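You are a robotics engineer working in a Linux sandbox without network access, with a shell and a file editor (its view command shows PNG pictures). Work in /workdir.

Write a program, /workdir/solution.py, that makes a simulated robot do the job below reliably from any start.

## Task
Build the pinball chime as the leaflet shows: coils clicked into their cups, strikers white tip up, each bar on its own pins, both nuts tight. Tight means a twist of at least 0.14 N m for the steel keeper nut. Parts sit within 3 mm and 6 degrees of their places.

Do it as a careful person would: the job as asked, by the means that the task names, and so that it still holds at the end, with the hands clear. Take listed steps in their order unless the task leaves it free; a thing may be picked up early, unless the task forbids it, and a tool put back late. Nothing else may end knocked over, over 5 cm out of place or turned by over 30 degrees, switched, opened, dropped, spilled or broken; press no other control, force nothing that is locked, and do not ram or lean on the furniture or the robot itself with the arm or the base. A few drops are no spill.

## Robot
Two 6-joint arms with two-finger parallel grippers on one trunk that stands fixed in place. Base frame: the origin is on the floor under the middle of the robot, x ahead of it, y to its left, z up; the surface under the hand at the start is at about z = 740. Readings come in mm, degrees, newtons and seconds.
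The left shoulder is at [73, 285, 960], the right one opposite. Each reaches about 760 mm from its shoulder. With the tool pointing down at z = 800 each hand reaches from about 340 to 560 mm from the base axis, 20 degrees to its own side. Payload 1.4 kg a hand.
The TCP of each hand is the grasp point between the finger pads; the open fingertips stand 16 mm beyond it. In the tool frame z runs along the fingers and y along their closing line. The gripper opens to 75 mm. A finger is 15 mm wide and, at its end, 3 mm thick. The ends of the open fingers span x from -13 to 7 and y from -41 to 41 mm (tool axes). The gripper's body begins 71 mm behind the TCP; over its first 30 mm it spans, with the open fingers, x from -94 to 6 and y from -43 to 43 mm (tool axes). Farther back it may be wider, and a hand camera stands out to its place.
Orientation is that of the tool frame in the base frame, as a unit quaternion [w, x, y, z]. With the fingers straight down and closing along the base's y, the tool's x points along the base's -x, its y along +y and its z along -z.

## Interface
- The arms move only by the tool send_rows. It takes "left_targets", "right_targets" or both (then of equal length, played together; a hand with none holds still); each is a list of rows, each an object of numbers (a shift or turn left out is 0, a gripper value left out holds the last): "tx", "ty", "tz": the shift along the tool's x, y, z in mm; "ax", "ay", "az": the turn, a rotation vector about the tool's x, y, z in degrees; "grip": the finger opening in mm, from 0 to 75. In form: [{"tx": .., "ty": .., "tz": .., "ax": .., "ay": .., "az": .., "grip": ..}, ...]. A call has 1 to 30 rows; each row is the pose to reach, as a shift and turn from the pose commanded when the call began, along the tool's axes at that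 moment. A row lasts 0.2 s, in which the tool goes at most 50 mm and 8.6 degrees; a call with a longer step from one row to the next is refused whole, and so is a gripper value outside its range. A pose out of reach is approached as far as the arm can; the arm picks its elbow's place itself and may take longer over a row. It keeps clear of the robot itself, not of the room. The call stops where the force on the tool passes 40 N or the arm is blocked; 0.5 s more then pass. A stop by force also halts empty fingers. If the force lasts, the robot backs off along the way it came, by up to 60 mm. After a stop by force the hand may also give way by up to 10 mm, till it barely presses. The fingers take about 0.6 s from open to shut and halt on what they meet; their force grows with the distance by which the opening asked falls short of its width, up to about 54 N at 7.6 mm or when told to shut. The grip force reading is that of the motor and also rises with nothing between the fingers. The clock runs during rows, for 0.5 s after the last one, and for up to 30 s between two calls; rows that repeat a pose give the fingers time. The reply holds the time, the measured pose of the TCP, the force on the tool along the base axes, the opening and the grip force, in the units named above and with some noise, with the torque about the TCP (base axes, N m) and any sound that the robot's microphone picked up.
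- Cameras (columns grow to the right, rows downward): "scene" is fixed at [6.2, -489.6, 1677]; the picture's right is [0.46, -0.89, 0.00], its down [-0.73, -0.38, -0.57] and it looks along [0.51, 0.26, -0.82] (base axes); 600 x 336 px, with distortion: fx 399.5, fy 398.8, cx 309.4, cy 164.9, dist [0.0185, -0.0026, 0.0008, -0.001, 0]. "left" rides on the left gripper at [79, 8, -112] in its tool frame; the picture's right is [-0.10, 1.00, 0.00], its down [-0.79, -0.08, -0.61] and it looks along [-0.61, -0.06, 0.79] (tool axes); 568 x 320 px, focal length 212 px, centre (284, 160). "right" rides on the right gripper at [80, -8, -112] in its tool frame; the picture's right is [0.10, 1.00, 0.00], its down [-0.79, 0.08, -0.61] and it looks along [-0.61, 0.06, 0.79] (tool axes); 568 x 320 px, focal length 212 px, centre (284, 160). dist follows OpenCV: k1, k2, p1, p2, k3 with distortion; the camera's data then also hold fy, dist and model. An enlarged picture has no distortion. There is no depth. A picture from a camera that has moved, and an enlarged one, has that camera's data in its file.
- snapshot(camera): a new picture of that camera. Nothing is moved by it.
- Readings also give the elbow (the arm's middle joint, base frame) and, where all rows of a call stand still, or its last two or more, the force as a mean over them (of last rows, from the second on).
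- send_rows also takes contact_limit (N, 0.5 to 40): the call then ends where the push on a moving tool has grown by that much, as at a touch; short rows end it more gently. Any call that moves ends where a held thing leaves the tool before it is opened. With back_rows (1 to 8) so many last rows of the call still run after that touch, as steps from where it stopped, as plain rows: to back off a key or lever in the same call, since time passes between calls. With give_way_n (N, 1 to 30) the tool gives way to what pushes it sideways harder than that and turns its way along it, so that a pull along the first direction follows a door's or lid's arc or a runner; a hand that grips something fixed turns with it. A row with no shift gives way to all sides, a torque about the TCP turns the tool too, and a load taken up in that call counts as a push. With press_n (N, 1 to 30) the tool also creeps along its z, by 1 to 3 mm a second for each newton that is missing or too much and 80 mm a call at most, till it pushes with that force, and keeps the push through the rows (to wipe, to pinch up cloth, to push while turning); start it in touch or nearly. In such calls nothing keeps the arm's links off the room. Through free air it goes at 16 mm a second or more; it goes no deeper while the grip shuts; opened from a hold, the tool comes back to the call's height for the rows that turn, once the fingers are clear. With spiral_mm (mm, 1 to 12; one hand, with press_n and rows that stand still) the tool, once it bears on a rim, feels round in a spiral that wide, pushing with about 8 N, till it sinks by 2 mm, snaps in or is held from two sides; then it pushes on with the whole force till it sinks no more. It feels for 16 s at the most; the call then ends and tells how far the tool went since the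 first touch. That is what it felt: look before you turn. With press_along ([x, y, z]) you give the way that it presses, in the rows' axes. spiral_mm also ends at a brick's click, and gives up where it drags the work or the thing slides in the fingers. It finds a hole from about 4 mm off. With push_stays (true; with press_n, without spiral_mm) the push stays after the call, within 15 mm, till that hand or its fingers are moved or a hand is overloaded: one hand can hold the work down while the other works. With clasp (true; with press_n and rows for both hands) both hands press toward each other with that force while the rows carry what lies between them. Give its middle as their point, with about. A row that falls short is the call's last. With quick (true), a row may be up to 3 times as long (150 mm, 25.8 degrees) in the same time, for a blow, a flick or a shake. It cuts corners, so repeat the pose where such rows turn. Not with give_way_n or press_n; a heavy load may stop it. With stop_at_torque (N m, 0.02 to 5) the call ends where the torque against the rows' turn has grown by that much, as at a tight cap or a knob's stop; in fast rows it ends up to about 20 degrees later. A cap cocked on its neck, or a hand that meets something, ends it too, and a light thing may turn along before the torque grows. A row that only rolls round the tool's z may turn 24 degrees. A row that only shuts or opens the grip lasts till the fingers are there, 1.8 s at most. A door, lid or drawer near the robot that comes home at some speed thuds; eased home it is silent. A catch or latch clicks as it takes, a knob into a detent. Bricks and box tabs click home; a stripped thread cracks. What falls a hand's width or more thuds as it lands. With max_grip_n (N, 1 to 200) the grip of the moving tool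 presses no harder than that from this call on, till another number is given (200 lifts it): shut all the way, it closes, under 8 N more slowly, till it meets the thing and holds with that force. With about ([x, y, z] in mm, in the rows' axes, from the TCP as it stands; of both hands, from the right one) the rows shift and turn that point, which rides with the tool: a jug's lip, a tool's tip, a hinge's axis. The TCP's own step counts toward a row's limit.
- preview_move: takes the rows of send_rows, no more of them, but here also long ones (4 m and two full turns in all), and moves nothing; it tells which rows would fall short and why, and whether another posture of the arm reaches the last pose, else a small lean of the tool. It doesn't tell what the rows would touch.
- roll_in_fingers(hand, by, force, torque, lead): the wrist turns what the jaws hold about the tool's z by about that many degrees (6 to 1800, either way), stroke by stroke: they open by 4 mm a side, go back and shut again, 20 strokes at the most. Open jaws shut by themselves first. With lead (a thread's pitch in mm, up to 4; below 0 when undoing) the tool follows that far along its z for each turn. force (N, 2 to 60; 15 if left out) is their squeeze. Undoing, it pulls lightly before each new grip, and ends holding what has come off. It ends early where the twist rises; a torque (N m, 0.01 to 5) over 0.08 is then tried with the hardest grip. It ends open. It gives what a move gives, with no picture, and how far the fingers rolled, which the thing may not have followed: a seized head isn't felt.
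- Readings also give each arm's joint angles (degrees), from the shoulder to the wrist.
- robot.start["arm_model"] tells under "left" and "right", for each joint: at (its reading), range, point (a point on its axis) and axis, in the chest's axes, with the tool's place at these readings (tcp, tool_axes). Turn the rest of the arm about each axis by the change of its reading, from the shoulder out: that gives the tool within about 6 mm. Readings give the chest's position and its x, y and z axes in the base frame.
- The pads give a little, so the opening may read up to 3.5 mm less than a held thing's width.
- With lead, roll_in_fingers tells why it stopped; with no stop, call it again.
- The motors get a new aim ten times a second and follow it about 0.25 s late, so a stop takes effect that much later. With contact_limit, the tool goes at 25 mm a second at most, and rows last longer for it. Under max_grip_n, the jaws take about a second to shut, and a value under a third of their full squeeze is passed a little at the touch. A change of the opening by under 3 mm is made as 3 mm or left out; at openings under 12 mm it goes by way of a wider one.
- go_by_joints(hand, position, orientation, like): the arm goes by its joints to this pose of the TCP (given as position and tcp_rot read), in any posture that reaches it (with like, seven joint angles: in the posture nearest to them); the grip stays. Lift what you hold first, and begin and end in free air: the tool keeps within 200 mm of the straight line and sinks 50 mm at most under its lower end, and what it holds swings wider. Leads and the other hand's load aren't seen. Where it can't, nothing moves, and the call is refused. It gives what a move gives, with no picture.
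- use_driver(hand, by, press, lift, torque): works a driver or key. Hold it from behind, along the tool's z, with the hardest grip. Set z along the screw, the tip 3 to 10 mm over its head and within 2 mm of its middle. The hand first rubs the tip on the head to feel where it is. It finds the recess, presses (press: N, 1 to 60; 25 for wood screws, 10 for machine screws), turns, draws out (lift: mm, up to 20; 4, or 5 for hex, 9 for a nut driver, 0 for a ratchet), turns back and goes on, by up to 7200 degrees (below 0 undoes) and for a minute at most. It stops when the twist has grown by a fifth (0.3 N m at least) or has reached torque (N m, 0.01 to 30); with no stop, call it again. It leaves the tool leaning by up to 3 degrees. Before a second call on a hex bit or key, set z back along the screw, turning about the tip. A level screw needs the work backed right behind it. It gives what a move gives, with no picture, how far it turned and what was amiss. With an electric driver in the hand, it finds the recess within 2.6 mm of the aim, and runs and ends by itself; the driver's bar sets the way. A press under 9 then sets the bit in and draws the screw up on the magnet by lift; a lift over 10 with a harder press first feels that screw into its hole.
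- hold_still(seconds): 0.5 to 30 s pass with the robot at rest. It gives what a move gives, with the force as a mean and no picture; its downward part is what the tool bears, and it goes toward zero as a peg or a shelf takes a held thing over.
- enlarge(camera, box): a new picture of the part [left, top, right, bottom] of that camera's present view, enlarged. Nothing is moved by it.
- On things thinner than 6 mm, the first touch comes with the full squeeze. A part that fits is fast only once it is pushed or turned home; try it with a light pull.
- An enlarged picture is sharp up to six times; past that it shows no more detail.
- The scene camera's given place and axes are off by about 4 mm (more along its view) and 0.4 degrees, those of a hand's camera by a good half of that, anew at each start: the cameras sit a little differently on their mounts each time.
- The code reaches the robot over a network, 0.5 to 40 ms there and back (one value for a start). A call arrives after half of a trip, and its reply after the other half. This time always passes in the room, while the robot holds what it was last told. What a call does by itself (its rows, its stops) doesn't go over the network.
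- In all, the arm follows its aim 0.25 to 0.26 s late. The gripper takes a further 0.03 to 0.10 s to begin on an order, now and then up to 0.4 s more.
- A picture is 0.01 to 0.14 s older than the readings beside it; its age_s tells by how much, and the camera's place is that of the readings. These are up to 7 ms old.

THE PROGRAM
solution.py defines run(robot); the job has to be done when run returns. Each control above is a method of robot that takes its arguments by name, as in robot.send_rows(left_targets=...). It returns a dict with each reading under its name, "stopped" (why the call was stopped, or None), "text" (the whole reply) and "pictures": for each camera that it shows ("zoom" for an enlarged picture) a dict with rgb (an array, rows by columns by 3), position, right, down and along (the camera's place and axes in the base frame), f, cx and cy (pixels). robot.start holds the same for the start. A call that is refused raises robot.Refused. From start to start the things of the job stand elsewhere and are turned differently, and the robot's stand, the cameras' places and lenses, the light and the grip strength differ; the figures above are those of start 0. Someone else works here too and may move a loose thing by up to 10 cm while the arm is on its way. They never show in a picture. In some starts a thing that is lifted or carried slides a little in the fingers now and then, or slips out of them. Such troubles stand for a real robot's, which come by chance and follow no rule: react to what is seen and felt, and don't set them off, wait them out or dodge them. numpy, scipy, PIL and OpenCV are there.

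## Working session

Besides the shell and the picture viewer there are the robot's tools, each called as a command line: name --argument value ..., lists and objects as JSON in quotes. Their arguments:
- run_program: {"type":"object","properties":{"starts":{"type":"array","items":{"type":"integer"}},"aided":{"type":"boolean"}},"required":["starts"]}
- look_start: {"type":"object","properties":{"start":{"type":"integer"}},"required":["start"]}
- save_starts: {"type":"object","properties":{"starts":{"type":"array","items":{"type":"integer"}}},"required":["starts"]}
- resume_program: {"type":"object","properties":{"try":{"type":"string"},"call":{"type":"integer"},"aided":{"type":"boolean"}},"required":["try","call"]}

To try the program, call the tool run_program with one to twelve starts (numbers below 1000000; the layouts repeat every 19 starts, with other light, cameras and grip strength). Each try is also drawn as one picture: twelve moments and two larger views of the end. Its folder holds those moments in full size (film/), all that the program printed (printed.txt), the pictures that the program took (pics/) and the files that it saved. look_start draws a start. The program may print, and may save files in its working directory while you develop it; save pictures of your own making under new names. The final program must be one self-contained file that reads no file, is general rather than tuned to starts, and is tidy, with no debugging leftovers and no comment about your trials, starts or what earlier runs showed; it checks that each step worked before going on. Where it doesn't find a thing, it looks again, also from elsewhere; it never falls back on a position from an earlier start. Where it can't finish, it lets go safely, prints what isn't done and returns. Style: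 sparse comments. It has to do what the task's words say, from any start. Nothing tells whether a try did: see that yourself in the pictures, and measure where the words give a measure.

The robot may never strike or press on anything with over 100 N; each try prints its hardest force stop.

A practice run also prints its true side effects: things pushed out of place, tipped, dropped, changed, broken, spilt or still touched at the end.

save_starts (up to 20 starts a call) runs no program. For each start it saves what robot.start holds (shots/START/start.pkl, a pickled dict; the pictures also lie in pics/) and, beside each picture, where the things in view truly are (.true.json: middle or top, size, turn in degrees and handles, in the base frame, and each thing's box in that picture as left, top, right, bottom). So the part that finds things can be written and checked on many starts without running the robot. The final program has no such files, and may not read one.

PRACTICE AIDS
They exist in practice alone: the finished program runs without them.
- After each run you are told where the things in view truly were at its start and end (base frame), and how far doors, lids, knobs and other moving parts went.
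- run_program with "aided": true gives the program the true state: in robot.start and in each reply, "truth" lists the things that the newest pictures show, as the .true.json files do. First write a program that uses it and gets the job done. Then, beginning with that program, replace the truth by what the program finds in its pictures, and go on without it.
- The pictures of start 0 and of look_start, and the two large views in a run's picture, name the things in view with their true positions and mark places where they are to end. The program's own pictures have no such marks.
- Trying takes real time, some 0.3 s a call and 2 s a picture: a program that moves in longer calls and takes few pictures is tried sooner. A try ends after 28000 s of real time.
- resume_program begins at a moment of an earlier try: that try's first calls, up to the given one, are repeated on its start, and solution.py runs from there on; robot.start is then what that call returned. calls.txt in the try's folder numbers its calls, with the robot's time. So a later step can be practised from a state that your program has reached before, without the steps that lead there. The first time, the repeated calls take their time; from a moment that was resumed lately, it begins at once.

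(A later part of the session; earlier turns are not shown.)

```bash
cd /workdir && cat src/c_parts.py src/d_arm.py
```

```text
# ---------------------------------------------------------------- the parts (mm; origins at their feet)

TABLE = 740.0
PLATE, RING, GROMMET, PIN_TOP, SHOULDER, STUD_TOP = 6.0, 12.6, 66.2, 80.0, 72.7, 87.5
BLOCK_TOP, RAILS = 21.0, 14.0
BACK_ROW, STUD_X, NUT_SEAT = 40.0, 100.0, SHOULDER + 5
TIGHT = 0.14  # N m
# Per note: its place across the frame, the length of its bar and the span of the bar's holes.
NOTES = {"long": (-56.0, 170.0, 94.0), "medium": (0.0, 150.0, 83.0), "short": (56.0, 130.0, 72.0)}


def frame_shape():
    s = Shape()
    s.box(0, 0, 0, PLATE, 230, 140)
    s.outline(0, 0, PLATE, 230, 140, 7, RED, FAR, 4)
    s.outline(0, 0, PLATE, 230, 140, 7, ANY, NEAR, 4)
    for x, _, span in NOTES.values():
        s.circle(x, BACK_ROW - span / 2, RING, 19.48, LIGHT)
        s.circle(x, BACK_ROW - span / 2, RING, 16.26, LIGHT, hole=True)
        s.rod(x, BACK_ROW - span / 2, PLATE, RING - 0.5, 16)
        s.outline(x + 18.05, -61.94, PLATE, 20.34, 8.28, 0.5, LIGHT)
        for y in (BACK_ROW - span, BACK_ROW):
            s.rod(x, y, PLATE, GROMMET - 2.8, 4.5)
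            s.wall(x, y, 22, GROMMET - 3, 4.5, ANY, weight=0.5)
            s.rod(x, y, GROMMET - 2.84, GROMMET, 6.78)
            s.circle(x, y, GROMMET, 6.78, RED, FAR)
            s.circle(x, y, GROMMET - 2.84, 6.78, RED, NEAR)
            s.rod(x, y, GROMMET, PIN_TOP - 0.7, 2.5)
            s.wall(x, y, GROMMET, PIN_TOP - 1.5, 2.54, ANY, 6)
            s.circle(x, y, PIN_TOP - 0.94, 2.51, ANY, FAR)
    for x in (-STUD_X, STUD_X):
        s.rod(x, BACK_ROW, PLATE, SHOULDER, 6)
        s.wall(x, BACK_ROW, 22, SHOULDER, 6.0, ANY, 8)
        s.circle(x, BACK_ROW, SHOULDER, 6.0, ANY)
        s.rod(x, BACK_ROW, SHOULDER, STUD_TOP - 0.7, 2.4)
        s.wall(x, BACK_ROW, SHOULDER, STUD_TOP - 1.5, 2.42, ANY, 8)
        s.circle(x, BACK_ROW, STUD_TOP - 0.93, 2.5, ANY, FAR)
    return s


def block_shape():
    s = Shape()
    s.box(0, 0, 0, BLOCK_TOP, 190, 200)
    s.outline(0, 0, BLOCK_TOP, 190, 200, 6, YELLOW, FAR, 4)
    s.outline(0, 0, BLOCK_TOP, 190, 200, 6, ANY, NEAR, 4)
    s.outline(0, 0, 1, 190, 200, 6, YELLOW, NEAR, 6)
    return s


def coil_shape():
    s = Shape()
    s.rod(0, 0, 0, 37, 15.45)
    s.rod(0, 0, 37, 39.8, 15.9)
    s.circle(0, 0, 39.7, 15.98, ANY, FAR)
    s.circle(0, 0, 39.7, 5.7, LIGHT, hole=True)
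    s.circle(0, 0, 37.0, 15.98, LIGHT, NEAR)
    s.wall(0, 0, 6, 34, 15.53, YELLOW, 12)
    s.circle(0, 0, 35.0, 15.53, (0, 1, -0.5), NEAR)
    s.circle(0, 0, 5.0, 15.53, (0, -1, 0.5), NEAR)
    return s


def striker_shape():
    s = Shape()
    s.rod(0, 0, 0, 53, 5.4)
    s.wall(0, 0, 2, 47, 5.48, ANY, 24)
    s.wall(0, 0, 48.2, 52.3, 5.46, ANY, 5)
    s.circle(0, 0, 47.7, 5.46, ANY, NEAR)
    s.circle(0, 0, 55.8, 3.08, ANY)
    s.circle(0, 0, 0.7, 5.48, ANY, NEAR)
    return s


def nut_shape():
    s = Shape()
    s.rod(0, 0, 0, 4.1, 6.4)
    s.rod(0, 0, 4.4, 13.7, 9.2)
    s.circle(0, 0, 14, 9.17, ANY)
    s.circle(0, 0, 14, 2.7, ANY, hole=True, weight=1.5)
    s.wall(0, 0, 5, 12.5, 9.97, ANY, 6, 0.5)
    s.circle(0, 0, 4.2, 9.57, ANY, NEAR, weight=0.5)
    s.wall(0, 0, 0.6, 3.6, 6.5, ANY, 4)
    s.circle(0, 0, 0, 6.5, ANY, NEAR)
    return s


def tumbled_shape(kind):
    """A round part as it shows from any side."""
    sections, circles = {
        "coil": ([(0, 39.8, 15.53, YELLOW)],
                 [(0.1, 15.98), (0.1, 5.7), (5, 15.53), (35, 15.53), (39.7, 15.98), (39.7, 5.7)]),
        "striker": ([(0, 53, 5.48, ANY)], [(0.1, 5.3), (47.7, 5.48), (55.8, 3.08)]),
        "nut": ([(0, 4.2, 6.5, ANY), (4.2, 14, 9.9, ANY)], [(0, 6.4), (0, 2.7), (4.2, 9.3), (14, 9.2), (14, 2.7)])}[kind]
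    s = Shape()
    for low, high, r, tone in sections:
        inset = min(0.15 * (high - low), 0.4 * r)
        s.rod(0, 0, low, high, 0.97 * r)
        s.wall(0, 0, low + inset, high - inset, r, tone, int((high - low) / 2) + 1)
    for z, r in circles:
        s.circle(0, 0, z, r, ANY)
    return s


def bar_shape(length, span):
    s = Shape()
    s.box(0, 0, 0, 4, 31.6, length - 2)
    s.outline(0, 0, 4, 32, length, 4, ANY, step=4)
    s.outline(0, 0, 0, 32, length, 4, ANY, NEAR, step=6, weight=0.5)
    s.marks[np.abs(s.marks[:, 7]) > 0.9, 13] *= 3
    for y in (-span / 2, span / 2):
        s.circle(0, y, 4, 2.98, LIGHT, hole=True, n=24)
    return s


def strip_shape():
    s = Shape()
    s.box(0, 0, 0, 5, 222, 19.6)
    s.outline(0, 0, 5, 224, 20, 4, RED, FAR, 4)
    s.outline(0, 0, 0, 224, 20, 4, RED, NEAR, 4)
    for x, r in ((-STUD_X, 2.95), (-56, 3.46), (0, 3.46), (56, 3.46), (STUD_X, 2.95)):
        s.circle(x, 0, 5, r, RED, hole=True, n=20)
    return s


def finger_shape(width):
    """The fingers' outlines as a hand camera sees them, in tool axes."""
    s = Shape()
    for k in (-1, 1):
        for a, b, out, step in (((7.7, 2.25, 8.5), (7.7, 5.55, -9.5), (0, k, 0), 1.5),
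                                ((7.9, 7.07, -16.5), (7.9, 20.9, -49.5), (0, k, 0), 3),
                                ((7.7, 1.0, 11.5), (7.7, 1.6, 11.5), UP, 0.05),
                                ((-17.4, 0, 0.5), (-26.5, 0, -14.5), (0, -k, 0), 2),
                                ((-26.5, 0, -14.5), (-39.5, 0, -34.5), (0, -k, 0), 3)):
            a, b = ((x, k * (width / 2 + u), z) for x, u, z in (a, b))
            s.line(a, b, out, DARK, step=step)
    return s


def hand_pieces(width):
    """Convex pieces of the fingers, then of the gripper's body and camera, in tool axes."""
    tip = [(8, 0, 12.5), (8, 2.5, 12.5), (5, 0, 16), (-7, 0, 16), (-7, 3, 16), (5, 3, 16)]
    knee = [(8, 0, -12), (8, 6.5, -12), (-26, 0, -12), (-26, 6.5, -12)]
    flare = [(8, 0, -45), (8, 20, -45), (-60, 0, -45), (-60, 20, -45)]
    root = [(8, 0, -71), (8, 26, -71), (8, 25, -56), (-94, 0, -71), (-94, 26, -71), (-94, 26, -60), (-94, 0, -60)]
    pieces = [np.array([(x, k * (width / 2 + u), z) for x, u, z in a + b], float)
              for k in (-1, 1) for a, b in ((tip, knee), (knee, flare), (flare, root))]
    for xs, ys, zs in (((-94, 6), (-43, 43), (-101, -63)), ((-90, -2), (-50, 50), (-200, -80)),
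                       ((62, 100), (-24, 24), (-136, -98))):
        pieces.append(np.array([(x, y, z) for x in xs for y in ys for z in zs], float))
    return pieces


# ---------------------------------------------------------------- the arms

class Failed(Exception):
    pass


class Hopeless(Failed):
    """Trying again would not help."""


class Lost(Failed):
    """A thing is not where it was thought to be."""

    def __init__(self, thing):
        super().__init__(f"the {thing.name} was lost from sight")
        self.thing = thing


class Chain:
    """Kinematics of one arm."""
    JOINTS = [0, 1, 3, 4, 5, 6]

    def __init__(self, model, chest):
        self.zero, self.range, points, axes = (np.array(model[k], float)[self.JOINTS]
                                               for k in ("at", "range", "point", "axis"))
        self.points, self.axes = points + chest, unit(axes)
        U, _, V = np.linalg.svd(np.array(model["tool_axes"], float).T)
        self.tool = pose(np.array(model["tcp"]) + chest, U @ V)
        self.base = self.points[0]

    def forward(self, q):
        """The tool's pose and its Jacobian (base axes, per degree)."""
        R, t, axes, points = np.eye(3), np.zeros(3), np.zeros((6, 3)), np.zeros((6, 3))
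        for i in range(6):
            axes[i], points[i] = R @ self.axes[i], R @ self.points[i] + t
            R = R @ rot(self.axes[i] * (q[i] - self.zero[i]))
            t = points[i] - R @ self.points[i]
        T = pose(t, R) @ self.tool
        return T, np.vstack([np.radians(np.cross(axes, T[:3, 3] - points)).T, axes.T])

    def inverse(self, T):
        """Joint angles for a tool pose, or None; they are not held to the joints' ranges."""
        way = bearing(T[:3, 3] - self.base)
        q = np.array([way * self.axes[0, 2], 40, 70, 50, 90, 0])
        start, J = self.forward(q)
        q[5] = wrap(heading_of(T) - heading_of(start)) * np.sign(J[5, 5])
        scale = np.array([1, 1, 1, 4, 4, 4.0])
        stretched = 0
        for _ in range(30):
            now, J = self.forward(q)
            e = np.r_[T[:3, 3] - now[:3, 3], np.degrees(cv2.Rodrigues(T[:3, :3] @ now[:3, :3].T)[0][:, 0])] * scale
            if np.abs(e).max() < 0.05:
                return q
            J = J * scale[:, None]
            d = np.linalg.solve(J.T @ J + 0.01 * np.eye(6), J.T @ e)
            q = q + d * min(1, 25 / np.abs(d).max())
            q[2], stretched = max(q[2], 18), stretched + (q[2] < 18)
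            if stretched > 3:
                break
        return None

    def room(self, q):
        """Degrees left to a joint limit, to a nearly straight elbow, where the arm lurches, or to the trunk."""
        return float(min(*(q - self.range[:, 0]), *(self.range[:, 1] - q), 0.7 * (q[2] - 29), 3 * (71 - q[0])))


class Arm:
    """One arm. Poses are true ones: the readings corrected by joint errors learnt from the camera."""
    STIFFNESS = np.array([80, 80, 80, 10.5, 10.5, 10.5])  # N m a radian

    def __init__(self, robot, side, state):
        self.robot, self.side, self.state = robot, side, state
        self.chain = Chain(robot.start["arm_model"][side], np.array(robot.start["chest position"], float))
        self.lens = Picture(robot.start["pictures"][side])
        self.mount = inv(self.read) @ self.lens.pose
        self.errors = np.zeros(6)
        self.doubt = np.diag([1.0, 1.5, 1.5, 2.0, 2.0, 2.5, 6.0, 6.0, 1.0]) ** 2
        self.anchor, self.anchor_place, self.heard = None, None, ""
        self.load, self.held, self.parked = None, None, None
        self.aim, self.lag = self.read, np.eye(4)

    def reading(self, name):
        return self.state[f"{self.side}_{name}"]

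    @property
    def read(self):
        w, x, y, z = self.reading("tcp_rot")
        return pose(self.reading("position"), Rotation.from_quat([x, y, z, w]).as_matrix())

    @property
    def joints(self):
        return np.array(self.reading("joint angles"), float)[Chain.JOINTS]

    @property
    def width(self):
        return float(self.reading("grip_width"))

    @property
    def wrench(self):
        return np.r_[self.reading("wrist_force"), self.reading("torque")]

    @property
    def tool(self):
        q = self.joints
        return self.chain.forward(q + self.errors)[0] @ inv(self.chain.forward(q)[0]) @ self.read

    @property
    def camera(self):
        return self.tool @ self.mount

    def room(self, T):
        """How far (degrees) the arm is from its limits at T; the room round the shoulders is out of bounds."""
        q, base = self.chain.inverse(T), self.chain.base[:2]
        if q is None or norm(T[:2, 3] - base * (1, -1)) < 300 or norm((T @ self.mount)[:2, 3] - base) < 90:
            return -99.0
        return min(self.chain.room(q - self.errors), self.chain.room(q) + 2)

    def lowest(self, T):
        """The height of the lowest point of the hand and its load, with the tool at T."""
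        points = hand_pieces(self.width) + ([apply(self.held, self.load.own.corners())] if self.load else [])
        return float(apply(T, np.vstack(points))[:, 2].min())

    def as_read(self, T):
        """What the readings will be with the tool at T."""
        q = self.chain.inverse(T)
        q = self.joints if q is None else q - self.errors
        return self.chain.forward(q)[0] @ inv(self.chain.forward(q + self.errors)[0]) @ T

    def take(self, reply):
        self.state.update({k: v for k, v in reply.items() if k != "pictures"})
        self.heard += " ".join(line for line in reply["text"].splitlines() if line.startswith("heard"))
        if reply["stopped"] or "out of reach" in reply["text"]:
            self.aim = self.read
        if self.load and self.width < self.load.width / 2:
            raise Lost(self.load)
        return not reply["stopped"] and "out of reach" not in reply["text"]

    def send(self, steps, grip=None, **options):
        rows = [dict(zip(("tx", "ty", "tz", "ax", "ay", "az"), map(float, d))) for d in steps]
        if grip is not None:
            for row in rows:
                row["grip"] = float(np.clip(grip, 0, 75))
        reply = self.robot.send_rows(**{self.side + "_targets": rows}, **options)
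        self.aim = nudge(self.aim, steps[-1])
        return self.take(reply)

    def line(self, start, goal, step, turn=7.0):
        """A way for the TCP, straight but round the shoulder; the hand turns as if each joint turned evenly."""
        a, b, d = self.chain.inverse(start), self.chain.inverse(goal), gap(start, goal)
        centre = self.chain.base[:2]
        nearest = min(240, norm(start[:2, 3] - centre), norm(goal[:2, 3] - centre))

        def at(s):
            T = nudge(start, s * d)
            T[:2, 3] = centre + unit(T[:2, 3] - centre) * max(nearest, norm(T[:2, 3] - centre))
            if a is not None and b is not None and s < 0.999:
                T[:3, :3] = self.chain.forward(a + s * (b - a))[0][:3, :3]
            return T

        swing = sum(norm(gap(at(s), at(s + 0.25))[3:]) for s in (0, 0.25, 0.5, 0.75))
        n = int(np.ceil(max(norm(d[:3]) / step, swing / turn, 1e-3) * 1.1))
        speeds = [1] * n if step < 8 or n < 2 else [0.4, 0.8] + [1] * (n - 2) + [0.75, 0.45, 0.15]
        return [at(s) for s in np.cumsum(speeds) / sum(speeds)]

    def steer(self, path, grip=None, **options):
        """Leads the aim on through poses (as read); says whether it got to the end."""
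        rows = []
        for A, B in zip([self.aim] + path, path):
            d = gap(A, B)
            n = int(max(norm(d[:3]) / 45, norm(d[3:]) / 8.3)) + 1
            rows += [nudge(A, d * (k + 1) / n) for k in range(n)]
        while rows:
            steps = np.array([gap(self.aim, T) for T in rows[:30]])
            far = np.linalg.norm(np.diff(steps[:, 3:], axis=0), axis=1) > 8.5
            n = 1 + int(np.argmax(np.r_[far, True]))
            if not self.send(steps[:n], grip, **options):
                return False
            rows = rows[n:]
        return True

    def move(self, goal, step=35.0, grip=None, **options):
        return self.steer(self.line(self.aim, self.as_read(goal) @ self.lag, step), grip, **options)

    def lift(self, by, step=4.0):
        return self.steer(self.line(self.aim, raised(self.aim, by), step))

    def ramp(self, low, high, wrist, grip, step):
        """Comes down with each joint turning its usual way, so that friction always leaves the same lag."""
        way = np.where(low >= high, 1, -1)
        way[[0, 4, 5]] = 1
        slack = way * np.array([0.4, 0.35, 0.35, wrist, wrist, wrist])
        path = [self.chain.forward(low + (high - low) * s - slack * max(0, 1.5 * s - 0.5))[0]
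                for s in np.linspace(1, 0, 7)]
        done = self.steer(self.line(self.aim, path[0], step) + path + path[-1:], grip)
        self.lag = inv(self.read) @ self.aim
        return done

    def approach(self, goal, grip=None, step=16.0):
        low, high = (self.chain.inverse(raised(self.as_read(goal) @ self.lag, dz)) for dz in (0, 12))
        return self.move(goal, 8, grip) if low is None or high is None else self.ramp(low, high, 1.2, grip, step)

    def trim(self, point, shift, grip=None):
        """Shifts a point of the hand with the wrist joints at rest, which is more exact."""
        q = self.chain.inverse(self.aim)
        if q is None:
            return self.steer([pose(shift) @ self.aim], grip)
        local = apply(inv(self.tool), point)
        place = lambda joints: apply(self.chain.forward(joints + self.errors)[0], local)
        J = np.array([place(q + 0.1 * e) - place(q) for e in np.eye(6)[:3]]).T / 0.1
        low, high = (q + np.r_[np.linalg.solve(J.T @ J + 0.05 * np.eye(3), J.T @ d), 0, 0, 0] for d in (shift, shift + 10 * UP))
        return self.ramp(low, high, 0, grip, 16)

    def pushing(self, point, forces, slant=0.0):
        """Aims at which a blocked point of the hand pushes down with these forces.

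        The joints are so soft that an aim straight below the hand would push it far outward.
        """
        q, way = self.joints, slant * unit((point - self.chain.base) * (1, 1, 0)) - UP
        T, J = self.chain.forward(q)
        torques = np.r_[np.degrees(way), np.cross(point - self.tool[:3, 3], way)] @ J / 1000
        return [self.chain.forward(q + force * np.degrees(torques / self.STIFFNESS))[0] @ inv(T) @ self.aim
                for force in forces]

    def jaws(self, width, force=None):
        options = {} if force is None else {"max_grip_n": force}
        return self.send([np.zeros(6)] * (2 if width > self.width else 4), width, **options)

    def settle(self):
        """Waits till the arm has stopped swaying."""
        for _ in range(4):
            before = self.read[:3, 3]
            self.take(self.robot.hold_still(seconds=0.5))
            if norm(self.read[:3, 3] - before) < 0.5:
                break

    def picture(self, box=None):
        if box is None:
            return Picture(self.robot.snapshot(camera=self.side)["pictures"][self.side])
        return Picture(self.robot.enlarge(camera=self.side, box=[int(v + 0.5) for v in box])["pictures"]["zoom"])

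    def look(self, *details, wide=False):
        """A view with one enlarged picture for each set of points (base frame)."""
        self.settle()
        pictures, size = [], self.lens.size.astype(float)
        for points in details:
            X = apply(inv(self.camera), points)
            uv = np.clip(self.lens.project(X[X[:, 2] > 10]), 0, size)
            if not len(uv):
                continue
            span = size * np.clip((np.ptp(uv, axis=0) + 12).dot(np.diag(1 / size)).max(), 1 / 5.5, 1)
            if span[0] > 0.85 * size[0]:
                wide = True
                continue
            corner = np.clip((uv.min(0) + uv.max(0) - span) / 2, 0, size - span)
            pictures.append(self.picture((*corner, *(corner + span))))
        if wide or not pictures:
            pictures.append(self.picture())
        return View(pictures, self.veil())

    def look_round(self):
        wide, (w, h) = self.look().pictures, self.lens.size
        zooms = [self.picture((x * w, y * h, (x + 0.38) * w, (y + 0.38) * h)) for x in (0, 0.31, 0.62) for y in (0, 0.35)]
        return View(wide + zooms, self.veil())

    def veil(self):
        """Outlines of the hand in its own camera's picture."""
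        veil = []
        for piece in hand_pieces(self.width)[:-1]:
            X = apply(inv(self.mount), piece)
            u = X[:, :2] / np.maximum(X[:, 2:], 5)
            u = (u[:, None] + 0.007 * np.array([(1, 1), (1, -1), (-1, 1), (-1, -1)])).reshape(-1, 2)
            veil.append(u[ConvexHull(u).vertices])
        return veil

    def find_mount(self):
        """Measures where the camera sits, from its picture of the open fingers."""
        shape = finger_shape(self.width)
        tips = [apply(self.tool, shape.marks[shape.marks[:, 1] * k > 0, :3]) for k in (-1, 1)]
        view = View(self.look(*tips, wide=True).pictures)
        fit = Fit(View(view.pictures[:1]), shape, inv(self.mount), (3, 3, 3, 0.01, 0.01, 0.01), 6)
        fit = Fit(view, shape, fit.T, (2, 2, 2, 0.01, 0.01, 0.01), 1.5)
        good = fit.score > 0.6 and norm(gap(inv(self.mount), fit.T)[:3]) < 12
        if good:
            self.mount = inv(fit.T)
        return good

    def learn(self, thing, fit):
        """Kalman step on the joint errors, from a sighting of a thing that stands level."""
        if self.anchor is not thing:
            self.anchor, self.anchor_place = thing, np.r_[thing.T[:2, 3], yaw_of(thing.T)]
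            self.doubt[6:], self.doubt[:, 6:] = 0, 0
            self.doubt[6:, 6:] = np.diag([8.0, 8.0, 1.5]) ** 2
        self.doubt += np.diag([0.05] * 6 + [0.2, 0.2, 0.05]) ** 2
        q, read = self.joints, self.read

        def mismatch(x):
            tool = self.chain.forward(q + x[:6])[0] @ inv(self.chain.forward(q)[0]) @ read
            return gap(tool @ self.mount @ fit.T, flat(x[6], x[7], thing.level, x[8]))

        x = np.r_[self.errors, self.anchor_place]
        r = mismatch(x)
        H = np.array([mismatch(x + 0.1 * e) - r for e in np.eye(9)]).T / 0.1
        noise = np.linalg.inv(fit.info + 1e-4 * np.eye(6)) + np.diag([1, 1, 1, 0.25, 0.25, 0.25]) ** 2
        if r @ np.linalg.solve(H @ self.doubt @ H.T + noise, r) > 25:
            self.doubt[6:, 6:] += np.diag([200.0, 200.0, 40.0]) ** 2
        S = H @ self.doubt @ H.T + noise
        if r @ np.linalg.solve(S, r) > 60:
            return
        K = self.doubt @ H.T @ np.linalg.inv(S)
        x -= K @ r
        self.doubt -= K @ H @ self.doubt
        self.errors, self.anchor_place = x[:6], x[6:]
```

```bash
cd /workdir && cat src/e_things.py src/f_bench.py
```

```text
# ---------------------------------------------------------------- things and grasps

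CLEAR = TABLE + STUD_TOP + 14
GAPE = 14.0
TIPS = hand_pieces(0)[0]
Way = namedtuple("Way", "merit arm hold")
Rest = namedtuple("Rest", "level shape poses")


class Thing:
    """Something on the table. Its place is relative to its bed, if it stands on another thing."""

    def __init__(self, name, shape, level, period=360, landmarks=()):
        self.name, self.own, self.level, self.period, self.landmarks = name, shape, level, period, landmarks
        self.rests = [Rest(z, shape, yawed(np.eye(4), range(0, period or 1, 4))) for z in {level, TABLE}]
        self.bed, self.place, self.riders = None, None, []
        self.last_seen = None

    @property
    def T(self):
        return self.place if self.bed is None else self.bed.T @ self.place

    @T.setter
    def T(self, T):
        self.place = T if self.bed is None else inv(self.bed.T) @ T

    @property
    def shape(self):
        s = Shape().add(self.own, (0, 0, 0))
        for rider in self.riders:
            s.add(rider.own, rider.place[:3, 3], 0.4 * (rider.kind in self.landmarks))
        return s

    def set_on(self, bed, place):
        if self.bed:
            self.bed.riders.remove(self)
        self.bed, self.place = bed, place
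        if bed:
            bed.riders.append(self)


class Part(Thing):
    """A part to be fitted; round ones have no period.

    It is pinched across width, pinch[0] above its foot and pinch[1] beyond the TCP,
    with the hand heading along way (own axes).
    """

    def __init__(self, kind, name, shape, level, width, pinch, force, way=None, shifts=(0,), ends=((0, 0, 0),)):
        super().__init__(name, shape, level, 0 if way is None else 180)
        self.ends, self.drop = np.array(ends, float), 10.0 if kind == "striker" else 0.0
        cube = np.array([(x, y, z) for x in (-18, 18) for y in (-18, 18) for z in (0, 5)])
        self.spots = [shape.corners()] if way is None else [end + cube for end in self.ends]
        self.kind, self.width, self.pinch, self.force = kind, width, pinch, force
        self.way, self.shifts, self.tried = way or 0, shifts, []
        self.hand, self.berth = Hand(width, width + GAPE), 1.6 if kind == "strip" else 6.0
        self.upright, self.middle = shape, shape.corners()[:, 2].max() / 2 * UP
        if way is None:
            tumbled = tumbled_shape(kind)
            self.on_side = pose(width / 2 * UP, rot((0, 90, 0))) @ pose(-self.middle)
            self.flip = pose(self.middle, rot((180, 0, 0))) @ pose(-self.middle)
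            attitudes = [yawed(self.on_side, range(0, 360, 10))]
            if kind == "nut":
                on_collar = pose(9.4 * UP, rot((0, 47, 0))) @ pose(-self.middle)
                attitudes += [[self.flip], yawed(on_collar, range(0, 360, 20))]
            self.rests += [Rest(TABLE + BLOCK_TOP, shape, [np.eye(4)])] * (kind == "striker")
            self.rests += [Rest(z, tumbled, poses) for z in (TABLE, TABLE + BLOCK_TOP) for poses in attitudes]

    def hold(self, tilt, shift=0, drop=0):
        """The tool's pose in the part's axes."""
        pinch = pose((shift, 0, self.pinch[0] - drop), downward(0, tilt))
        return flat(0, 0, 0, self.way) @ pinch @ pose(-self.pinch[1] * UP)

    @property
    def holds(self):
        """Merits and tool poses of the holds to choose from."""
        if self.tumbled:
            return [(1 - drop / 80, self.hold(tilt, 0, drop))
                    for tilt in range(-180, 180, 5) for drop in np.arange(0, self.pinch[0] - 8, 11)]
        return [(1 - abs(shift) / 300, self.hold(tilt, shift)) for tilt in range(0, 49, 4) for shift in self.shifts]

    def polarity(self, view, T):
        """Above 1 if it is the right way up at T (camera axes): by the white tip, or the label's longer line."""
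        if self.kind == "striker":
            foot, top = (np.nanpercentile(np.r_[view.skin(T, 5.4, z + np.arange(4)).ravel(), 1], 30) for z in (3, 49))
        else:
            foot, top = (np.nansum(np.abs(np.diff(view.skin(T, 15.5, z + np.arange(4))))) for z in (15.3, 21.6))
        return (top + 1) / (foot + 1)

    def overturn(self, T):
        """Takes the part to be the other way up than a pose has it; gives the right pose."""
        self.own = self.rests[-1].shape
        return T @ self.flip

    @property
    def tumbled(self):
        return self.own is not self.upright

    @property
    def sway(self):
        """The lean from which it is left to fall into place when it is put down."""
        return 22 if self.tumbled and self.kind != "striker" else 0

    def floor(self, T):
        return float(min(apply(T, self.own.marks[:, :3])[:, 2].min(), T[2, 3]))

    def grounded(self, T):
        """Whether, at T, it leaves the fingertips no room under its foot."""
        return self.tumbled or self.floor(T) < TABLE + 7


class Hand:
    """The room that the hand takes up between two openings."""

    def __init__(self, narrow, wide):
        pieces = [np.vstack(pair) for pair in zip(hand_pieces(narrow), hand_pieces(wide))]
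        self.bulk = np.vstack(pieces[1:3] + pieces[4:])
        faces = [np.unique(ConvexHull(piece).equations.round(5), axis=0) for piece in pieces]
        self.faces, self.firsts = np.vstack(faces), np.cumsum([0] + [len(f) for f in faces[:-1]])

    def clearance(self, T, cloud):
        P = apply(inv(T), cloud)
        P = P[(P[:, 2] < 40) & (np.abs(P[:, 1]) < 90) & (np.abs(P[:, 0]) < 125)]
        apart = np.maximum.reduceat(P @ self.faces[:, :3].T + self.faces[:, 3], self.firsts, 1)
        return float(min(apart.min(initial=30), apply(T, self.bulk)[:, 2].min() - TABLE + 1))


def stance(arm, part, hold, site, cloud, sway=0):
    """The merit (0 to 1 if it will do) and the best tool pose for a part held so at site; it may lean by sway."""
    way, pinch = bearing(site[:3, 3] - arm.chain.base), pose(part.pinch[1] * UP)
    floor, grounded = part.floor(site), part.grounded(site)
    if part.kind == "nut" or part.tumbled:
        apart = np.hypot(*(cloud - apply(site, part.middle))[:, :2].T)
        cloud = cloud[(apart > 25 + 25 * part.tumbled) | (cloud[:, 2] > floor + 4)]
    if part.period:
        spins = np.array([0, 180])
    elif lying(site):
        spins = np.array([0, 180]) - heading_of(hold)
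    else:
        turns = np.outer((0, 10, 20, 30, 45, 60) + (80, 100, 120) * part.tumbled, (-1, 1)).ravel()[1:]
        spins = np.sign(site[2, 2]) * (way + turns - heading_of(site @ hold))
    best = -9.0, None
    for spin in spins:
        T = site @ flat(0, 0, 0, spin) @ hold
        lean = np.clip(np.clip(tilt_of(T), -25, 44) - tilt_of(T), -sway, sway)
        T = T @ pinch @ pose(R=rot((0, -lean, 0))) @ inv(pinch)
        if abs(tilt_of(T)) > 70:
            continue
        if grounded:
            T = raised(T, max(0, floor + 1.5 - apply(T, TIPS)[:, 2].min()))
        merit = 1 - abs(wrap(heading_of(T) - way)) / 450 - abs(tilt_of(T)) / 240 - abs(lean) / 100
        merit *= 0.5 ** sum(norm(gap(T, tried)) < 14 for tried in part.tried)
        if merit > best[0]:
            merit *= min((part.hand.clearance(T, cloud) - 2) / part.berth, 1)
        if merit > max(best[0], 0):
            merit *= min((arm.room(T) - 2) / 12, arm.room(raised(T, max(45, CLEAR - site[2, 3]))) / 10, 1)
        if merit > best[0]:
            best = merit, T
    return best


# ---------------------------------------------------------------- finding things

class Bench:
    """The two arms, and where everything is."""

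    def __init__(self, robot):
        state = {k: v for k, v in robot.start.items() if k != "pictures"}
        self.arms = [Arm(robot, side, state) for side in ("left", "right")]
        self.frame = Thing("frame", frame_shape(), TABLE, landmarks=("coil",))
        self.block = Thing("parts block", block_shape(), TABLE, landmarks=("coil", "striker", "nut"))
        on_block, on_rest = TABLE + BLOCK_TOP, TABLE + RAILS
        self.coils = [Part("coil", "coil", coil_shape(), on_block, 31, (27, 2), 60) for _ in NOTES]
        self.strikers = [Part("striker", "striker", striker_shape(), TABLE + 5, 11, (46, 8), 30) for _ in NOTES]
        self.nuts = [Part("nut", "nut", nut_shape(), on_block, 20, (9.5, 12), 25) for _ in range(2)]
        self.bars = {note: Part("bar", note + " bar", bar_shape(length, span), on_rest, 32, (2, 8), 40, 90,
                                (0, -15, min(12 - length / 2, -55)), ((0, -span / 2, 0), (0, span / 2, 0)))
                     for note, (_, length, span) in NOTES.items()}
        self.strip = Part("strip", "keeper strip", strip_shape(), on_rest, 20, (2.5, 10), 40, 0, (0, -28, 28, -78),
                          ((-STUD_X, 0, 0), (STUD_X, 0, 0)))
        for k in range(3):
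            self.coils[k].set_on(self.block, flat(64 * (k - 1), 68, BLOCK_TOP))
            self.strikers[k].set_on(self.block, flat(62 * (k - 1), 0, 5))
        for nut, x in zip(self.nuts, (-35, 35)):
            nut.set_on(self.block, flat(x, -65, BLOCK_TOP))
        self.things = [self.frame, self.block, self.strip, *self.bars.values(),
                       *self.coils, *self.strikers, *self.nuts]
        self.trained, self.rests = [], None

    def standing(self):
        held = [arm.load for arm in self.arms]
        return [t for t in self.things if t not in held and (t.bed or t).place is not None]

    def cloud(self, but):
        """Points on all things but one; the rests of the flat parts count as obstacles to the round ones."""
        clouds = [apply(t.T, t.own.cloud()) for t in self.standing() if t is not but]
        return np.vstack(clouds + ([self.rests] if but and not but.period else []))

    def screen(self, arm, view, thing):
        """Tells the view what may hide a thing."""
        back = inv(arm.camera)
        view.solids = [(t.own, back @ t.T) for t in self.standing() if t is not thing and t.bed is not thing]
        if arm.load not in (None, thing):
            view.solids.append((arm.load.own, inv(arm.mount) @ arm.held))

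    def match(self, arm, view, thing, T, slack):
        """Fits a standing thing that is within slack of T."""
        loose = 1 if arm in self.trained else 4
        if lying(T):
            sigma = (2, slack, slack, slack, 1, 0.01)
        elif isinstance(thing, Part):
            lean = 0.5 * loose if thing.period else 0.3
            sigma = (slack, slack, loose * (0.4 if thing.bed is self.block else 2), lean, lean, slack / 2 if thing.period else 0.01)
        else:
            sigma = (slack + 4 * loose,) * 3 + (loose, loose, 3)
        fit = Fit(view, thing.shape, inv(arm.camera) @ T, sigma, slack, thing.middle if lying(T) else (0, 0, 0))
        enough = fit.count > (40 if thing.period else 12)
        fit.good = enough and fit.score > 0.55
        return fit

    def scan(self, arm, view, thing, centre, reach, poses):
        """Fits of a thing at its likeliest places round centre, the best first."""
        cell = 1.5 if not thing.period else 2.0 if reach < 50 else 3.0 if isinstance(thing, Part) else 4.0
        found = seek(view, arm.camera, thing.shape, centre, reach, poses, cell)
        others = [t for t in self.standing() if t.name == thing.name and t is not thing]
        fits = [self.match(arm, view, thing, T, 4 * cell) for T in found]
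        for fit in fits:
            fit.good &= all(norm(apply(arm.camera @ fit.T, t.middle) - apply(t.T, t.middle)) > 0.7 * t.width + 3 for t in others)
        return sorted(fits, key=lambda fit: -fit.good - fit.score)

    def note(self, arm, thing, fit):
        if thing.period and thing.bed is None:
            if thing.place is None:
                thing.T = arm.camera @ fit.T
            arm.learn(thing, fit)
        thing.T = arm.camera @ fit.T

    def sight(self, arm, view, thing):
        """Updates a thing's pose from a view; it may have been moved."""
        self.screen(arm, view, thing)
        if thing.bed is self.block:
            thing.place = flat(*thing.place[:2, 3], thing.level - TABLE, yaw_of(thing.place))
        fit = self.match(arm, view, thing, thing.T, 4)
        if fit.score < 0.7 or not fit.good:
            fit = max(fit, self.match(arm, view, thing, thing.T, 10), key=lambda f: f.good + f.score)
        if fit.score < 0.7 or not fit.good:
            turns = yawed(pose(R=thing.T[:3, :3]), range(-6, 7, 2) if thing.period or lying(thing.T) else [0])
            again = self.scan(arm, view, thing, thing.T[:3, 3], 36 if thing.period else 24, turns)[0]
            if again.score > (0.55 if thing.period else 0.66):
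                fit = max(fit, again, key=lambda f: f.good + f.score)
        if fit.good:
            self.note(arm, thing, fit)
        return fit.good

    def on_block(self, point):
        return self.block.place is not None and (np.abs(apply(inv(self.block.T), point)[:2]) < (95, 100)).all()

    def candidates(self, arm, view, thing, centre, reach):
        """Good fits of a lost thing, in all the ways that it may have come to rest; the most complete first."""
        self.screen(arm, view, thing)
        fits = []
        for rest in thing.rests:
            thing.own = rest.shape
            for fit in self.scan(arm, view, thing, np.r_[centre[:2], rest.level], reach, rest.poses):
                fit.rest, fit.place = rest, arm.camera @ fit.T
                if fit.good and (thing.period or self.on_block(apply(fit.place, thing.middle)) == (rest.level > TABLE)):
                    fits.append(fit)
        return sorted(fits, key=lambda fit: -fit.whole - fit.score)

    def discover(self, arm, things, centre, reach):
        """Searches all that the hand camera sees; gives the places where something shows only in part."""
        view, hints = arm.look_round(), []
        for thing in things:
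            fits = self.candidates(arm, view, thing, centre, reach)
            if not thing.period:
                points = [apply(fit.place, thing.middle) for fit in fits if fit.whole > 0.4]
                points = [p for k, p in enumerate(points) if all(norm(p - q) > 20 for q in points[:k])]
                any(self.examine(arm, thing, point) for point in points[:3])
                continue
            least = (0.58, 0.58) if isinstance(thing, Part) else (0.66, 0.3)
            sure = next((fit for fit in fits if fit.score > least[0] and fit.whole > least[1]), None)
            if sure:
                thing.level = sure.rest.level
                self.note(arm, thing, sure)
            else:
                hints += [fit.place[:3, 3] for fit in fits if fit.score > 0.65][:1]
        return hints

    def examine(self, arm, part, point):
        """Looks closely at what may be a lost round part, to tell how it lies."""
        with suppress(Failed):
            self.travel(arm, self.viewpoint(arm, point, 120), 75)
        view = arm.look(point + 34 * np.vstack([np.eye(3), -np.eye(3)]))
        fits = [fit for fit in self.candidates(arm, view, part, point, 18) if fit.score > 0.6 and fit.whole > 0.45]
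        if not fits:
            return False
        fit = fits[0]
        polarity = np.inf if part.kind == "nut" else part.polarity(view, fit.T)
        if 0.8 < polarity < 1.25:
            return False
        part.level, part.own = fit.rest.level, fit.rest.shape
        if polarity < 1:
            fit.T = part.overturn(fit.T)
        if not part.tumbled and part.level > TABLE:
            part.set_on(self.block, np.eye(4))
        self.note(arm, part, fit)
        return True

    # ------------------------------------------------------------ getting about

    def home(self, arm, swing=0):
        out = rot((0, 0, swing * np.sign(arm.chain.base[1])))[:2, 0]
        return pose((*(arm.chain.base[:2] + 200 * out), TABLE + 240), downward(0, 0))

    def over(self, arm, T):
        """T, raised till the hand and its load clear everything."""
        return raised(T, max(0.0, CLEAR - arm.lowest(T)))

    def clear(self, arm, step=15.0):
        rise = self.over(arm, arm.tool)[2, 3] - arm.tool[2, 3]
        if rise > 3:
            arm.lift(rise, step)

    def travel(self, arm, goal, grip=None, exact=False):
        """Parks the other arm out of the way, and goes to goal or above it."""
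        other, hand = self.arms[arm is self.arms[0]], apply(goal, [(0, 0, 0), (100, 0, -150)])[:, :2]
        apart = lambda swing: np.hypot(*(hand - self.home(other, swing)[:2, 3]).T).min()
        self.park(other, next((swing for swing in (0, 25) if apart(swing) > 230), 50))
        self.cross(arm, goal, grip, exact)

    def cross(self, arm, goal, grip=None, exact=False):
        arm.parked = None
        self.clear(arm)
        for extra in (0, 30, 60):
            target = raised(self.over(arm, goal), extra)
            if arm.approach(target, grip, 35) if exact else arm.move(target, grip=grip):
                return
            if norm(gap(arm.tool, target)[:3]) < 25:
                return
            arm.lift(30, 10)
        raise Failed("the way is blocked")

    def park(self, arm, swing=0):
        if arm.parked is None or arm.parked < swing:
            self.cross(arm, self.home(arm, swing))
            arm.parked = swing

    def viewpoint(self, arm, point, height, swing=0.0):
        """A pose in reach from which the camera sees a point, clear of the fingers."""
        way = bearing(point - arm.chain.base)
        for tilt in (0, 10, 20, 30, 40):
            R = downward(way + swing, tilt)
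            eye, ray = R @ arm.mount[:3, 3], R @ (-0.3, 0, 1)
            ahead = eye - ray * (height + eye[2]) / ray[2]
            for short in (0, 30) if tilt < 40 else range(0, 400, 40):
                T = pose((*(point - ahead - short * rot((0, 0, way))[:, 0])[:2], TABLE + height), R)
                if arm.room(T) > 5:
                    return T
        return self.home(arm)

    def train(self, arm):
        """Learns an arm's joint errors from views of the frame."""
        if arm in self.trained:
            return
        for height, swing in ((190, 0), (150, -35), (150, 35), (130, 0)):
            with suppress(Failed):
                self.travel(arm, self.viewpoint(arm, self.frame.T[:3, 3], height, swing), 75)
            view = arm.look(apply(self.frame.T, self.frame.own.corners()), wide=True)
            self.screen(arm, view, self.frame)
            fit = self.scan(arm, view, self.frame, self.frame.T[:3, 3], 140, yawed(flat(0, 0, 0, yaw_of(self.frame.T)), range(-32, 33, 4)))[0]
            if fit.good:
                self.note(arm, self.frame, fit)
        self.trained.append(arm)

    def reconcile(self):
        """Corrects the arms' first joints so that both see the frame in the same place."""
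        left, right = self.arms
        if left.anchor is not self.frame or right.anchor is not self.frame:
            return
        rays = [arm.anchor_place[:2] - arm.chain.base[:2] for arm in self.arms]
        J = np.array([(*np.radians((-y, x)), 2) for x, y in rays]).T * (1, -1)
        turns = np.linalg.lstsq(J, wrap(right.anchor_place - left.anchor_place) * (1, 1, 2), rcond=None)[0]
        if np.abs(turns).max() < 6:
            for arm, turn in zip(self.arms, turns):
                arm.errors[0] += turn * arm.chain.axes[0, 2]
                arm.anchor = None
            self.frame.T = flat(*right.chain.base, turns[1]) @ pose(-right.chain.base) @ self.frame.T

    def search(self, things, points):
        """Looks from above one point after another, and from nearer where something half shows."""
        points, tried = list(points), []
        while missing := [thing for thing in things if thing.place is None]:
            points = [p for p in points if all(norm(p[:2] - q[:2]) > 45 for q in tried)]
            if not points or len(tried) > 24:
                raise Hopeless(f"the {missing[0].name} was not found")
            tried.append(points[0])
            arm = min(self.arms, key=lambda a: norm(points[0] - a.chain.base))
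            height, reach = (250, 260) if missing[0].period else (170, 170)
            with suppress(Failed):
                self.travel(arm, self.viewpoint(arm, points[0], height), 0)
            points = self.discover(arm, missing, points[0], reach) + points

    def survey(self):
        for arm in self.arms:
            self.park(arm)
            if not any(arm.find_mount() for _ in range(3)):
                print(f"The {arm.side} camera is used with its given place.")
        table = [np.array([x, y, TABLE]) for x in (480, 330, 650) for y in (0, -250, 250, -480, 450)]
        for arm in self.arms[::-1]:
            if self.frame.place is None:
                table = self.discover(arm, [self.frame], table[0], 420) + table
        self.search([self.frame], table)
        for arm in self.arms:
            self.train(arm)
        self.reconcile()
        beside = apply(self.frame.T, [(250, 30, 0), (-200, -130, 0), (-320, 0, 0)])
        self.search([self.block], [beside[0]] + table)
        self.search([self.strip, *self.bars.values()], [*beside[1:]] + table)
        self.rests = np.vstack([apply(t.T, t.own.cloud()) for t in (self.strip, *self.bars.values())])

    def forget(self, thing):
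        if thing.place is not None:
            thing.last_seen = thing.T[:3, 3]
            thing.set_on(None, None)

    def find_lost(self):
        """Searches round the places where the missing things were last seen."""
        for thing in self.things:
            if thing.place is None and all(arm.load is not thing for arm in self.arms):
                ring = [rot((0, 0, a))[:, 0] * r for r in (90, 190) for a in (0, 180, 90, 270)]
                self.search([thing], thing.last_seen + np.array([(0, 0, 0)] + ring))
```

```bash
cd /workdir && sed -n 1,250p src/g_job.py
```

```text
# ---------------------------------------------------------------- picking and placing

class Builder(Bench):
    def __init__(self, robot):
        super().__init__(robot)
        self.fitted, self.todo = [], [step[0] for step in self.steps()]

    def ways(self, part, site, among=None, sway=0):
        """Those arms and holds that will do for a part at site, the best first."""
        if among is None:
            among = [Way(merit, arm, hold) for merit, hold in part.holds for arm in self.arms]
        cloud = self.cloud(part)
        ways = [way._replace(merit=way.merit * stance(way.arm, part, way.hold, site, cloud, sway)[0]) for way in among]
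        return sorted((way for way in ways if way.merit > 0), key=lambda way: -way.merit)

    def free_spots(self, part):
        """Poses on the bare table, among the things of the job, that leave room for a part; the best first."""
        taken = np.vstack([self.rests, self.cloud(part)])[::3, :2]
        hull, near = ConvexHull(taken).equations, cKDTree(taken)
        outline, spots, chosen = part.own.cloud()[::5], [], []
        for x in range(240, 720, 10):
            for y in range(-560, 560, 20):
                way = np.mean([bearing((x, y) - arm.chain.base[:2]) for arm in self.arms])
                for turn in (0, -20, 20, -40, 40, -60, 60) if part.period else (0,):
                    T = flat(x, y, TABLE, way + turn - part.way)
                    points = apply(T, outline)[:, :2]
                    if (points @ hull[:, :2].T + hull[:, 2]).max() < 15 and (room := near.query(points)[0].min()) > 16:
                        spots.append((min(room, 45) - abs(turn) / 10 - np.hypot(x - 380, y) / 12, T))
        for _, T in sorted(spots, key=lambda spot: -spot[0]):
            if len(chosen) < 30 and all(norm(gap(T, other)) > 35 for other in chosen):
                chosen.append(T)
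        return chosen

    def stopover(self, part, inward, onward, spots):
        """The merit, way in and spot of the best change from one of the inward ways to one of the onward ways."""
        best = 0.0, None, None
        for spot in spots if inward else []:
            first = self.ways(part, spot, inward, part.sway)
            if first and first[0].merit > best[0]:
                merit = min(first[0].merit, 1 if onward is None else max([0] + [w.merit for w in self.ways(part, spot, onward)]))
                if merit > best[0]:
                    best = merit, first[0], spot
            if best[0] > 0.6 * min(inward[0].merit, onward[0].merit if onward else 1):
                break
        return best

    def righting(self, part, inward):
        """A stopover that stands a tumbled part up, or else lays it so that the next one can."""
        spots = self.free_spots(part)[:10]
        best = self.stopover(part, inward, None, spots)
        if best[0] < 0.15:
            onward = [way._replace(merit=1.0) for spot in spots[:2] for way in self.ways(part, spot, None, part.sway)
                      if abs(tilt_of(way.hold)) > 35]
            laid = [spot @ T for spot in spots[:5] for T in yawed(part.on_side, range(0, 360, 30))]
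            merit, way, spot = self.stopover(part, inward, onward, laid)
            if merit / 3 > best[0]:
                best = merit / 3, way, spot
        return best

    def plan(self, parts, site):
        """The part and way that do best on the trip to site, and the spot for a change of grasp if it takes one."""
        upright, plans = [part for part in parts if not part.tumbled], []
        if upright:
            onward = self.onward(upright[0], site)
            plans = [(way.merit, part, way, None) for part in upright for way in self.ways(part, part.T, onward)[:1]]
        for part in upright:
            if onward and all(plan[0] < 0.3 * onward[0].merit for plan in plans):
                merit, way, spot = self.stopover(part, self.ways(part, part.T)[:10], onward[:10], self.free_spots(part))
                plans += [(0.4 * merit, part, way, spot)] if way else []
        for part in parts:
            if part.tumbled and not plans:
                merit, way, spot = self.righting(part, self.ways(part, part.T))
                plans += [(merit, part, way, spot)] if way else []
        if not plans:
            raise Hopeless(f"no hand can take the {parts[0].name} to its place")
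        return max(plans, key=lambda plan: plan[0])[1:]

    def onward(self, part, site):
        """The ways of fitting a part; from a steep hand the holes of a flat one can't be seen."""
        return [way for way in self.ways(part, site) if not part.period or tilt_of(way.hold) < 38]

    def see_part(self, arm, part):
        """Updates the pose of a part, and that of its bed if enough of it is in view."""
        for _ in range(2):
            things = [part.bed, part] if part.bed else [part]
            view = arm.look(*(apply(thing.T, thing.own.corners()) for thing in things), wide=not part.bed)
            if part.bed and len(view.visible(part.bed.shape, inv(arm.camera) @ part.bed.T)[0]) < 70:
                things = [part]
            missing = next((thing for thing in things if not self.sight(arm, view, thing)), None)
            if not missing:
                return
        raise Lost(missing)

    def reach(self, arm, part, hold):
        """Sets the open fingers round a part; hold is in the part's axes."""
        self.travel(arm, raised(part.T @ hold, 40), 60, exact=True)
        top = apply(part.T, part.own.corners())[:, 2].max() - apply(part.T @ hold, TIPS)[:, 2].min()
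        pinch = np.array([0, 0, part.pinch[1]])
        for k in range(6):
            self.see_part(arm, part)
            goal = raised(part.T @ hold, 0 if k else top + 10)
            point = apply(arm.tool, pinch)
            shift, turn = apply(goal, pinch) - point, norm(gap(goal, arm.tool)[3:])
            if k > 1 and norm(shift) < 1.0 + 0.2 * k and turn < 2:
                return
            if k < 2 or turn >= 2:
                arm.approach(goal, part.width + GAPE)
            else:
                arm.trim(point, 0.8 * shift)

    def pick(self, arm, part, hold):
        hold = inv(part.T) @ stance(arm, part, hold, part.T, self.cloud(part))[1]
        self.reach(arm, part, hold)
        if part.grounded(part.T) and apply(part.T @ hold, TIPS)[:, 2].min() < part.floor(part.T) + 2.5:
            arm.steer(arm.pushing(apply(arm.tool, 16 * UP), (0.5, 1, 1.5, 1.5)))
        arm.jaws(0, part.force)
        if abs(arm.width - part.width + 1) > 3.5:
            arm.jaws(part.width + 2 * GAPE)
            raise Lost(part)
        with suppress(Lost):
            self.see_part(arm, part)
        arm.load, arm.held = part, inv(arm.tool) @ part.T @ flat(0, 0, 0, heading_of(hold) - part.way)
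        self.forget(part)
        arm.lift(28, 6)

    def see_load(self, arm, view):
        """Measures how the load sits in the fingers."""
        part = arm.load
        self.screen(arm, view, part)
        start, pivot = inv(arm.mount) @ arm.held, apply(inv(arm.held), (0, 0, part.pinch[1]))
        spin = 1.0 if part.period else 0.01
        fit = Fit(view, part.own, start, (0.5, 0.5, 0.5, 0.7, 0.7, 0.7 * spin), 1.5, pivot)
        wide = Fit(view, part.own, start, (3, 3, 3, 5, 5, 3 * spin), 6, pivot)
        if wide.score > fit.score + 0.1:
            fit = wide
        if fit.score < 0.6:
            centre = pose((0, 0, part.pinch[1]))
            slid = [inv(arm.mount) @ centre @ pose((x, 0, z), rot((0, a, 0))) @ inv(centre) @ arm.held
                    for a in (0, -12, 12, -24, 24) for x in (0, -8, 8) for z in (0, 7)]
            fits = [Fit(view, part.own, T, (5, 5, 5, 7, 7, 3 * spin), 6, pivot) for T in slid]
            fit = max([fit] + [f for f in fits if f.score > 0.65 and f.count > 0.6 * fit.count], key=lambda f: f.score)
        if fit.score > 0.5:
            arm.held = arm.mount @ fit.T
        return fit.score > 0.5

    def offset(self, arm, seat):
        """Looks, and gives the load's pose in the axes of its seat."""
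        load, site = arm.tool @ arm.held, self.frame.T @ seat
        details = [np.vstack([apply(load, spot), apply(site, spot)]) for spot in arm.load.spots]
        for _ in range(3):
            view = arm.look(*details, apply(self.frame.T, self.frame.own.corners()))
            missing = self.frame if not self.sight(arm, view, self.frame) else \
                None if self.see_load(arm, view) else arm.load
            if not missing:
                return inv(self.frame.T @ seat) @ arm.tool @ arm.held
        raise Lost(missing)

    def miss(self, part, off):
        return float(np.hypot(*(apply(off, part.ends) - part.ends)[:, :2].T).max())

    def over_seat(self, arm, seat, height):
        return self.frame.T @ seat @ flat(0, 0, height) @ inv(arm.held)

    def carry(self, arm, seat, entry):
        """Takes the load to above its seat; gives the seat turned to suit the hand."""
        part = arm.load
        site = raised(self.frame.T @ seat, part.drop)
        turned = stance(arm, part, inv(arm.held), site, self.cloud(part))[1] @ arm.held
        seat = seat @ flat(0, 0, 0, yaw_of(inv(site) @ turned))
        self.travel(arm, self.over_seat(arm, seat, entry + 15), exact=True)
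        self.offset(arm, seat)
        arm.approach(self.over_seat(arm, seat, entry + 13))
        self.offset(arm, seat)
        return seat

    def line_up(self, arm, seat, height):
        """Brings the load to a height over its seat, averaging out the scatter of the approaches."""
        part, off, gain = arm.load, None, 1.0
        for k in range(6):
            if off is None or lean_of(off) > 1.5 or self.miss(part, pose(R=off[:3, :3])) > 0.5:
                arm.approach(self.over_seat(arm, seat, height))
                gain = 0.9
            else:
                point = apply(arm.tool @ arm.held, (0, 0, 0))
                arm.trim(point, gain * (apply(self.frame.T @ seat, height * UP) - point))
                gain = 0.6
            off = self.offset(arm, seat)
            if self.miss(part, off) < 0.6 + 0.1 * k and lean_of(off) < 1.5:
                break
        return off

    def insert(self, arm, seat, entry, stop):
        """Lowers the load past the height entry to the height stop."""
        part = arm.load
        for attempt in range(6):
            off = self.line_up(arm, seat, entry + 2.5)
            arm.lift(entry - 2 - off[2, 3], 2)
            off = self.offset(arm, seat)
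            if apply(off, part.ends)[:, 2].max() > entry - 3 and self.miss(part, off) < 2:
                push = (5.0 if part.kind == "coil" else 2.5) + 0.5 * attempt
                path = arm.pushing((arm.tool @ arm.held)[:3, 3], push * np.array([0.2, 0.4, 0.6, 0.8, 1, 1, 1, 0.6, 0.3, 0]))
                arm.steer(path[:-3] + [raised(T, -4) for T in path[-3:]])
                off = self.offset(arm, seat)
            if apply(off, part.ends)[:, 2].max() < entry - 2.5 and self.miss(part, off) < 2:
                arm.lift(min(stop - off[2, 3], -0.5))
                return
        raise Failed(f"the {part.name} did not go in")

    def press(self, arm):
        """Pushes the load down till it snaps in."""
        arm.heard = ""
        for slant, most in ((0.25, 25), (0.1, 33)):
            rest, done = arm.aim, 0
            path = arm.pushing((arm.tool @ arm.held)[:3, 3], np.arange(1, most + 1), slant)
            for upto in range(17, most + 1, 4):
                if not arm.steer(path[done + 1:upto:2] + [path[upto - 1]] * 2):
                    arm.aim, done = arm.read, 0
                    break
                done = upto
                if arm.heard:
                    break
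            arm.steer(path[:done][::-3] + arm.line(path[0] if done else arm.aim, rest, 8))
            if arm.heard:
                return
        raise Failed(f"the {arm.load.name} did not snap in")

    def let_go(self, arm, seat):
        part = arm.load
        arm.load = None
        arm.jaws(part.width + GAPE)
        part.set_on(self.frame, seat)
        self.clear(arm, 8)
        return part

    def put_down(self, arm, spot=None):
        """Leaves the load on the table, at spot or wherever there is room."""
        part = arm.load
        self.clear(arm)
        spots = self.free_spots(part)
        spots += [T @ side for T in spots[:5] for side in yawed(part.on_side, range(0, 360, 45))] if part.tumbled else []
        for spot in ([] if spot is None else [spot]) + spots:
            merit, goal = stance(arm, part, inv(arm.held), spot, self.cloud(part), part.sway)
            if merit > 0:
                break
        else:
            raise Failed(f"there is no room to put the {part.name} down")
        release = goal @ arm.held
        self.travel(arm, raised(goal, 40), exact=True)
```

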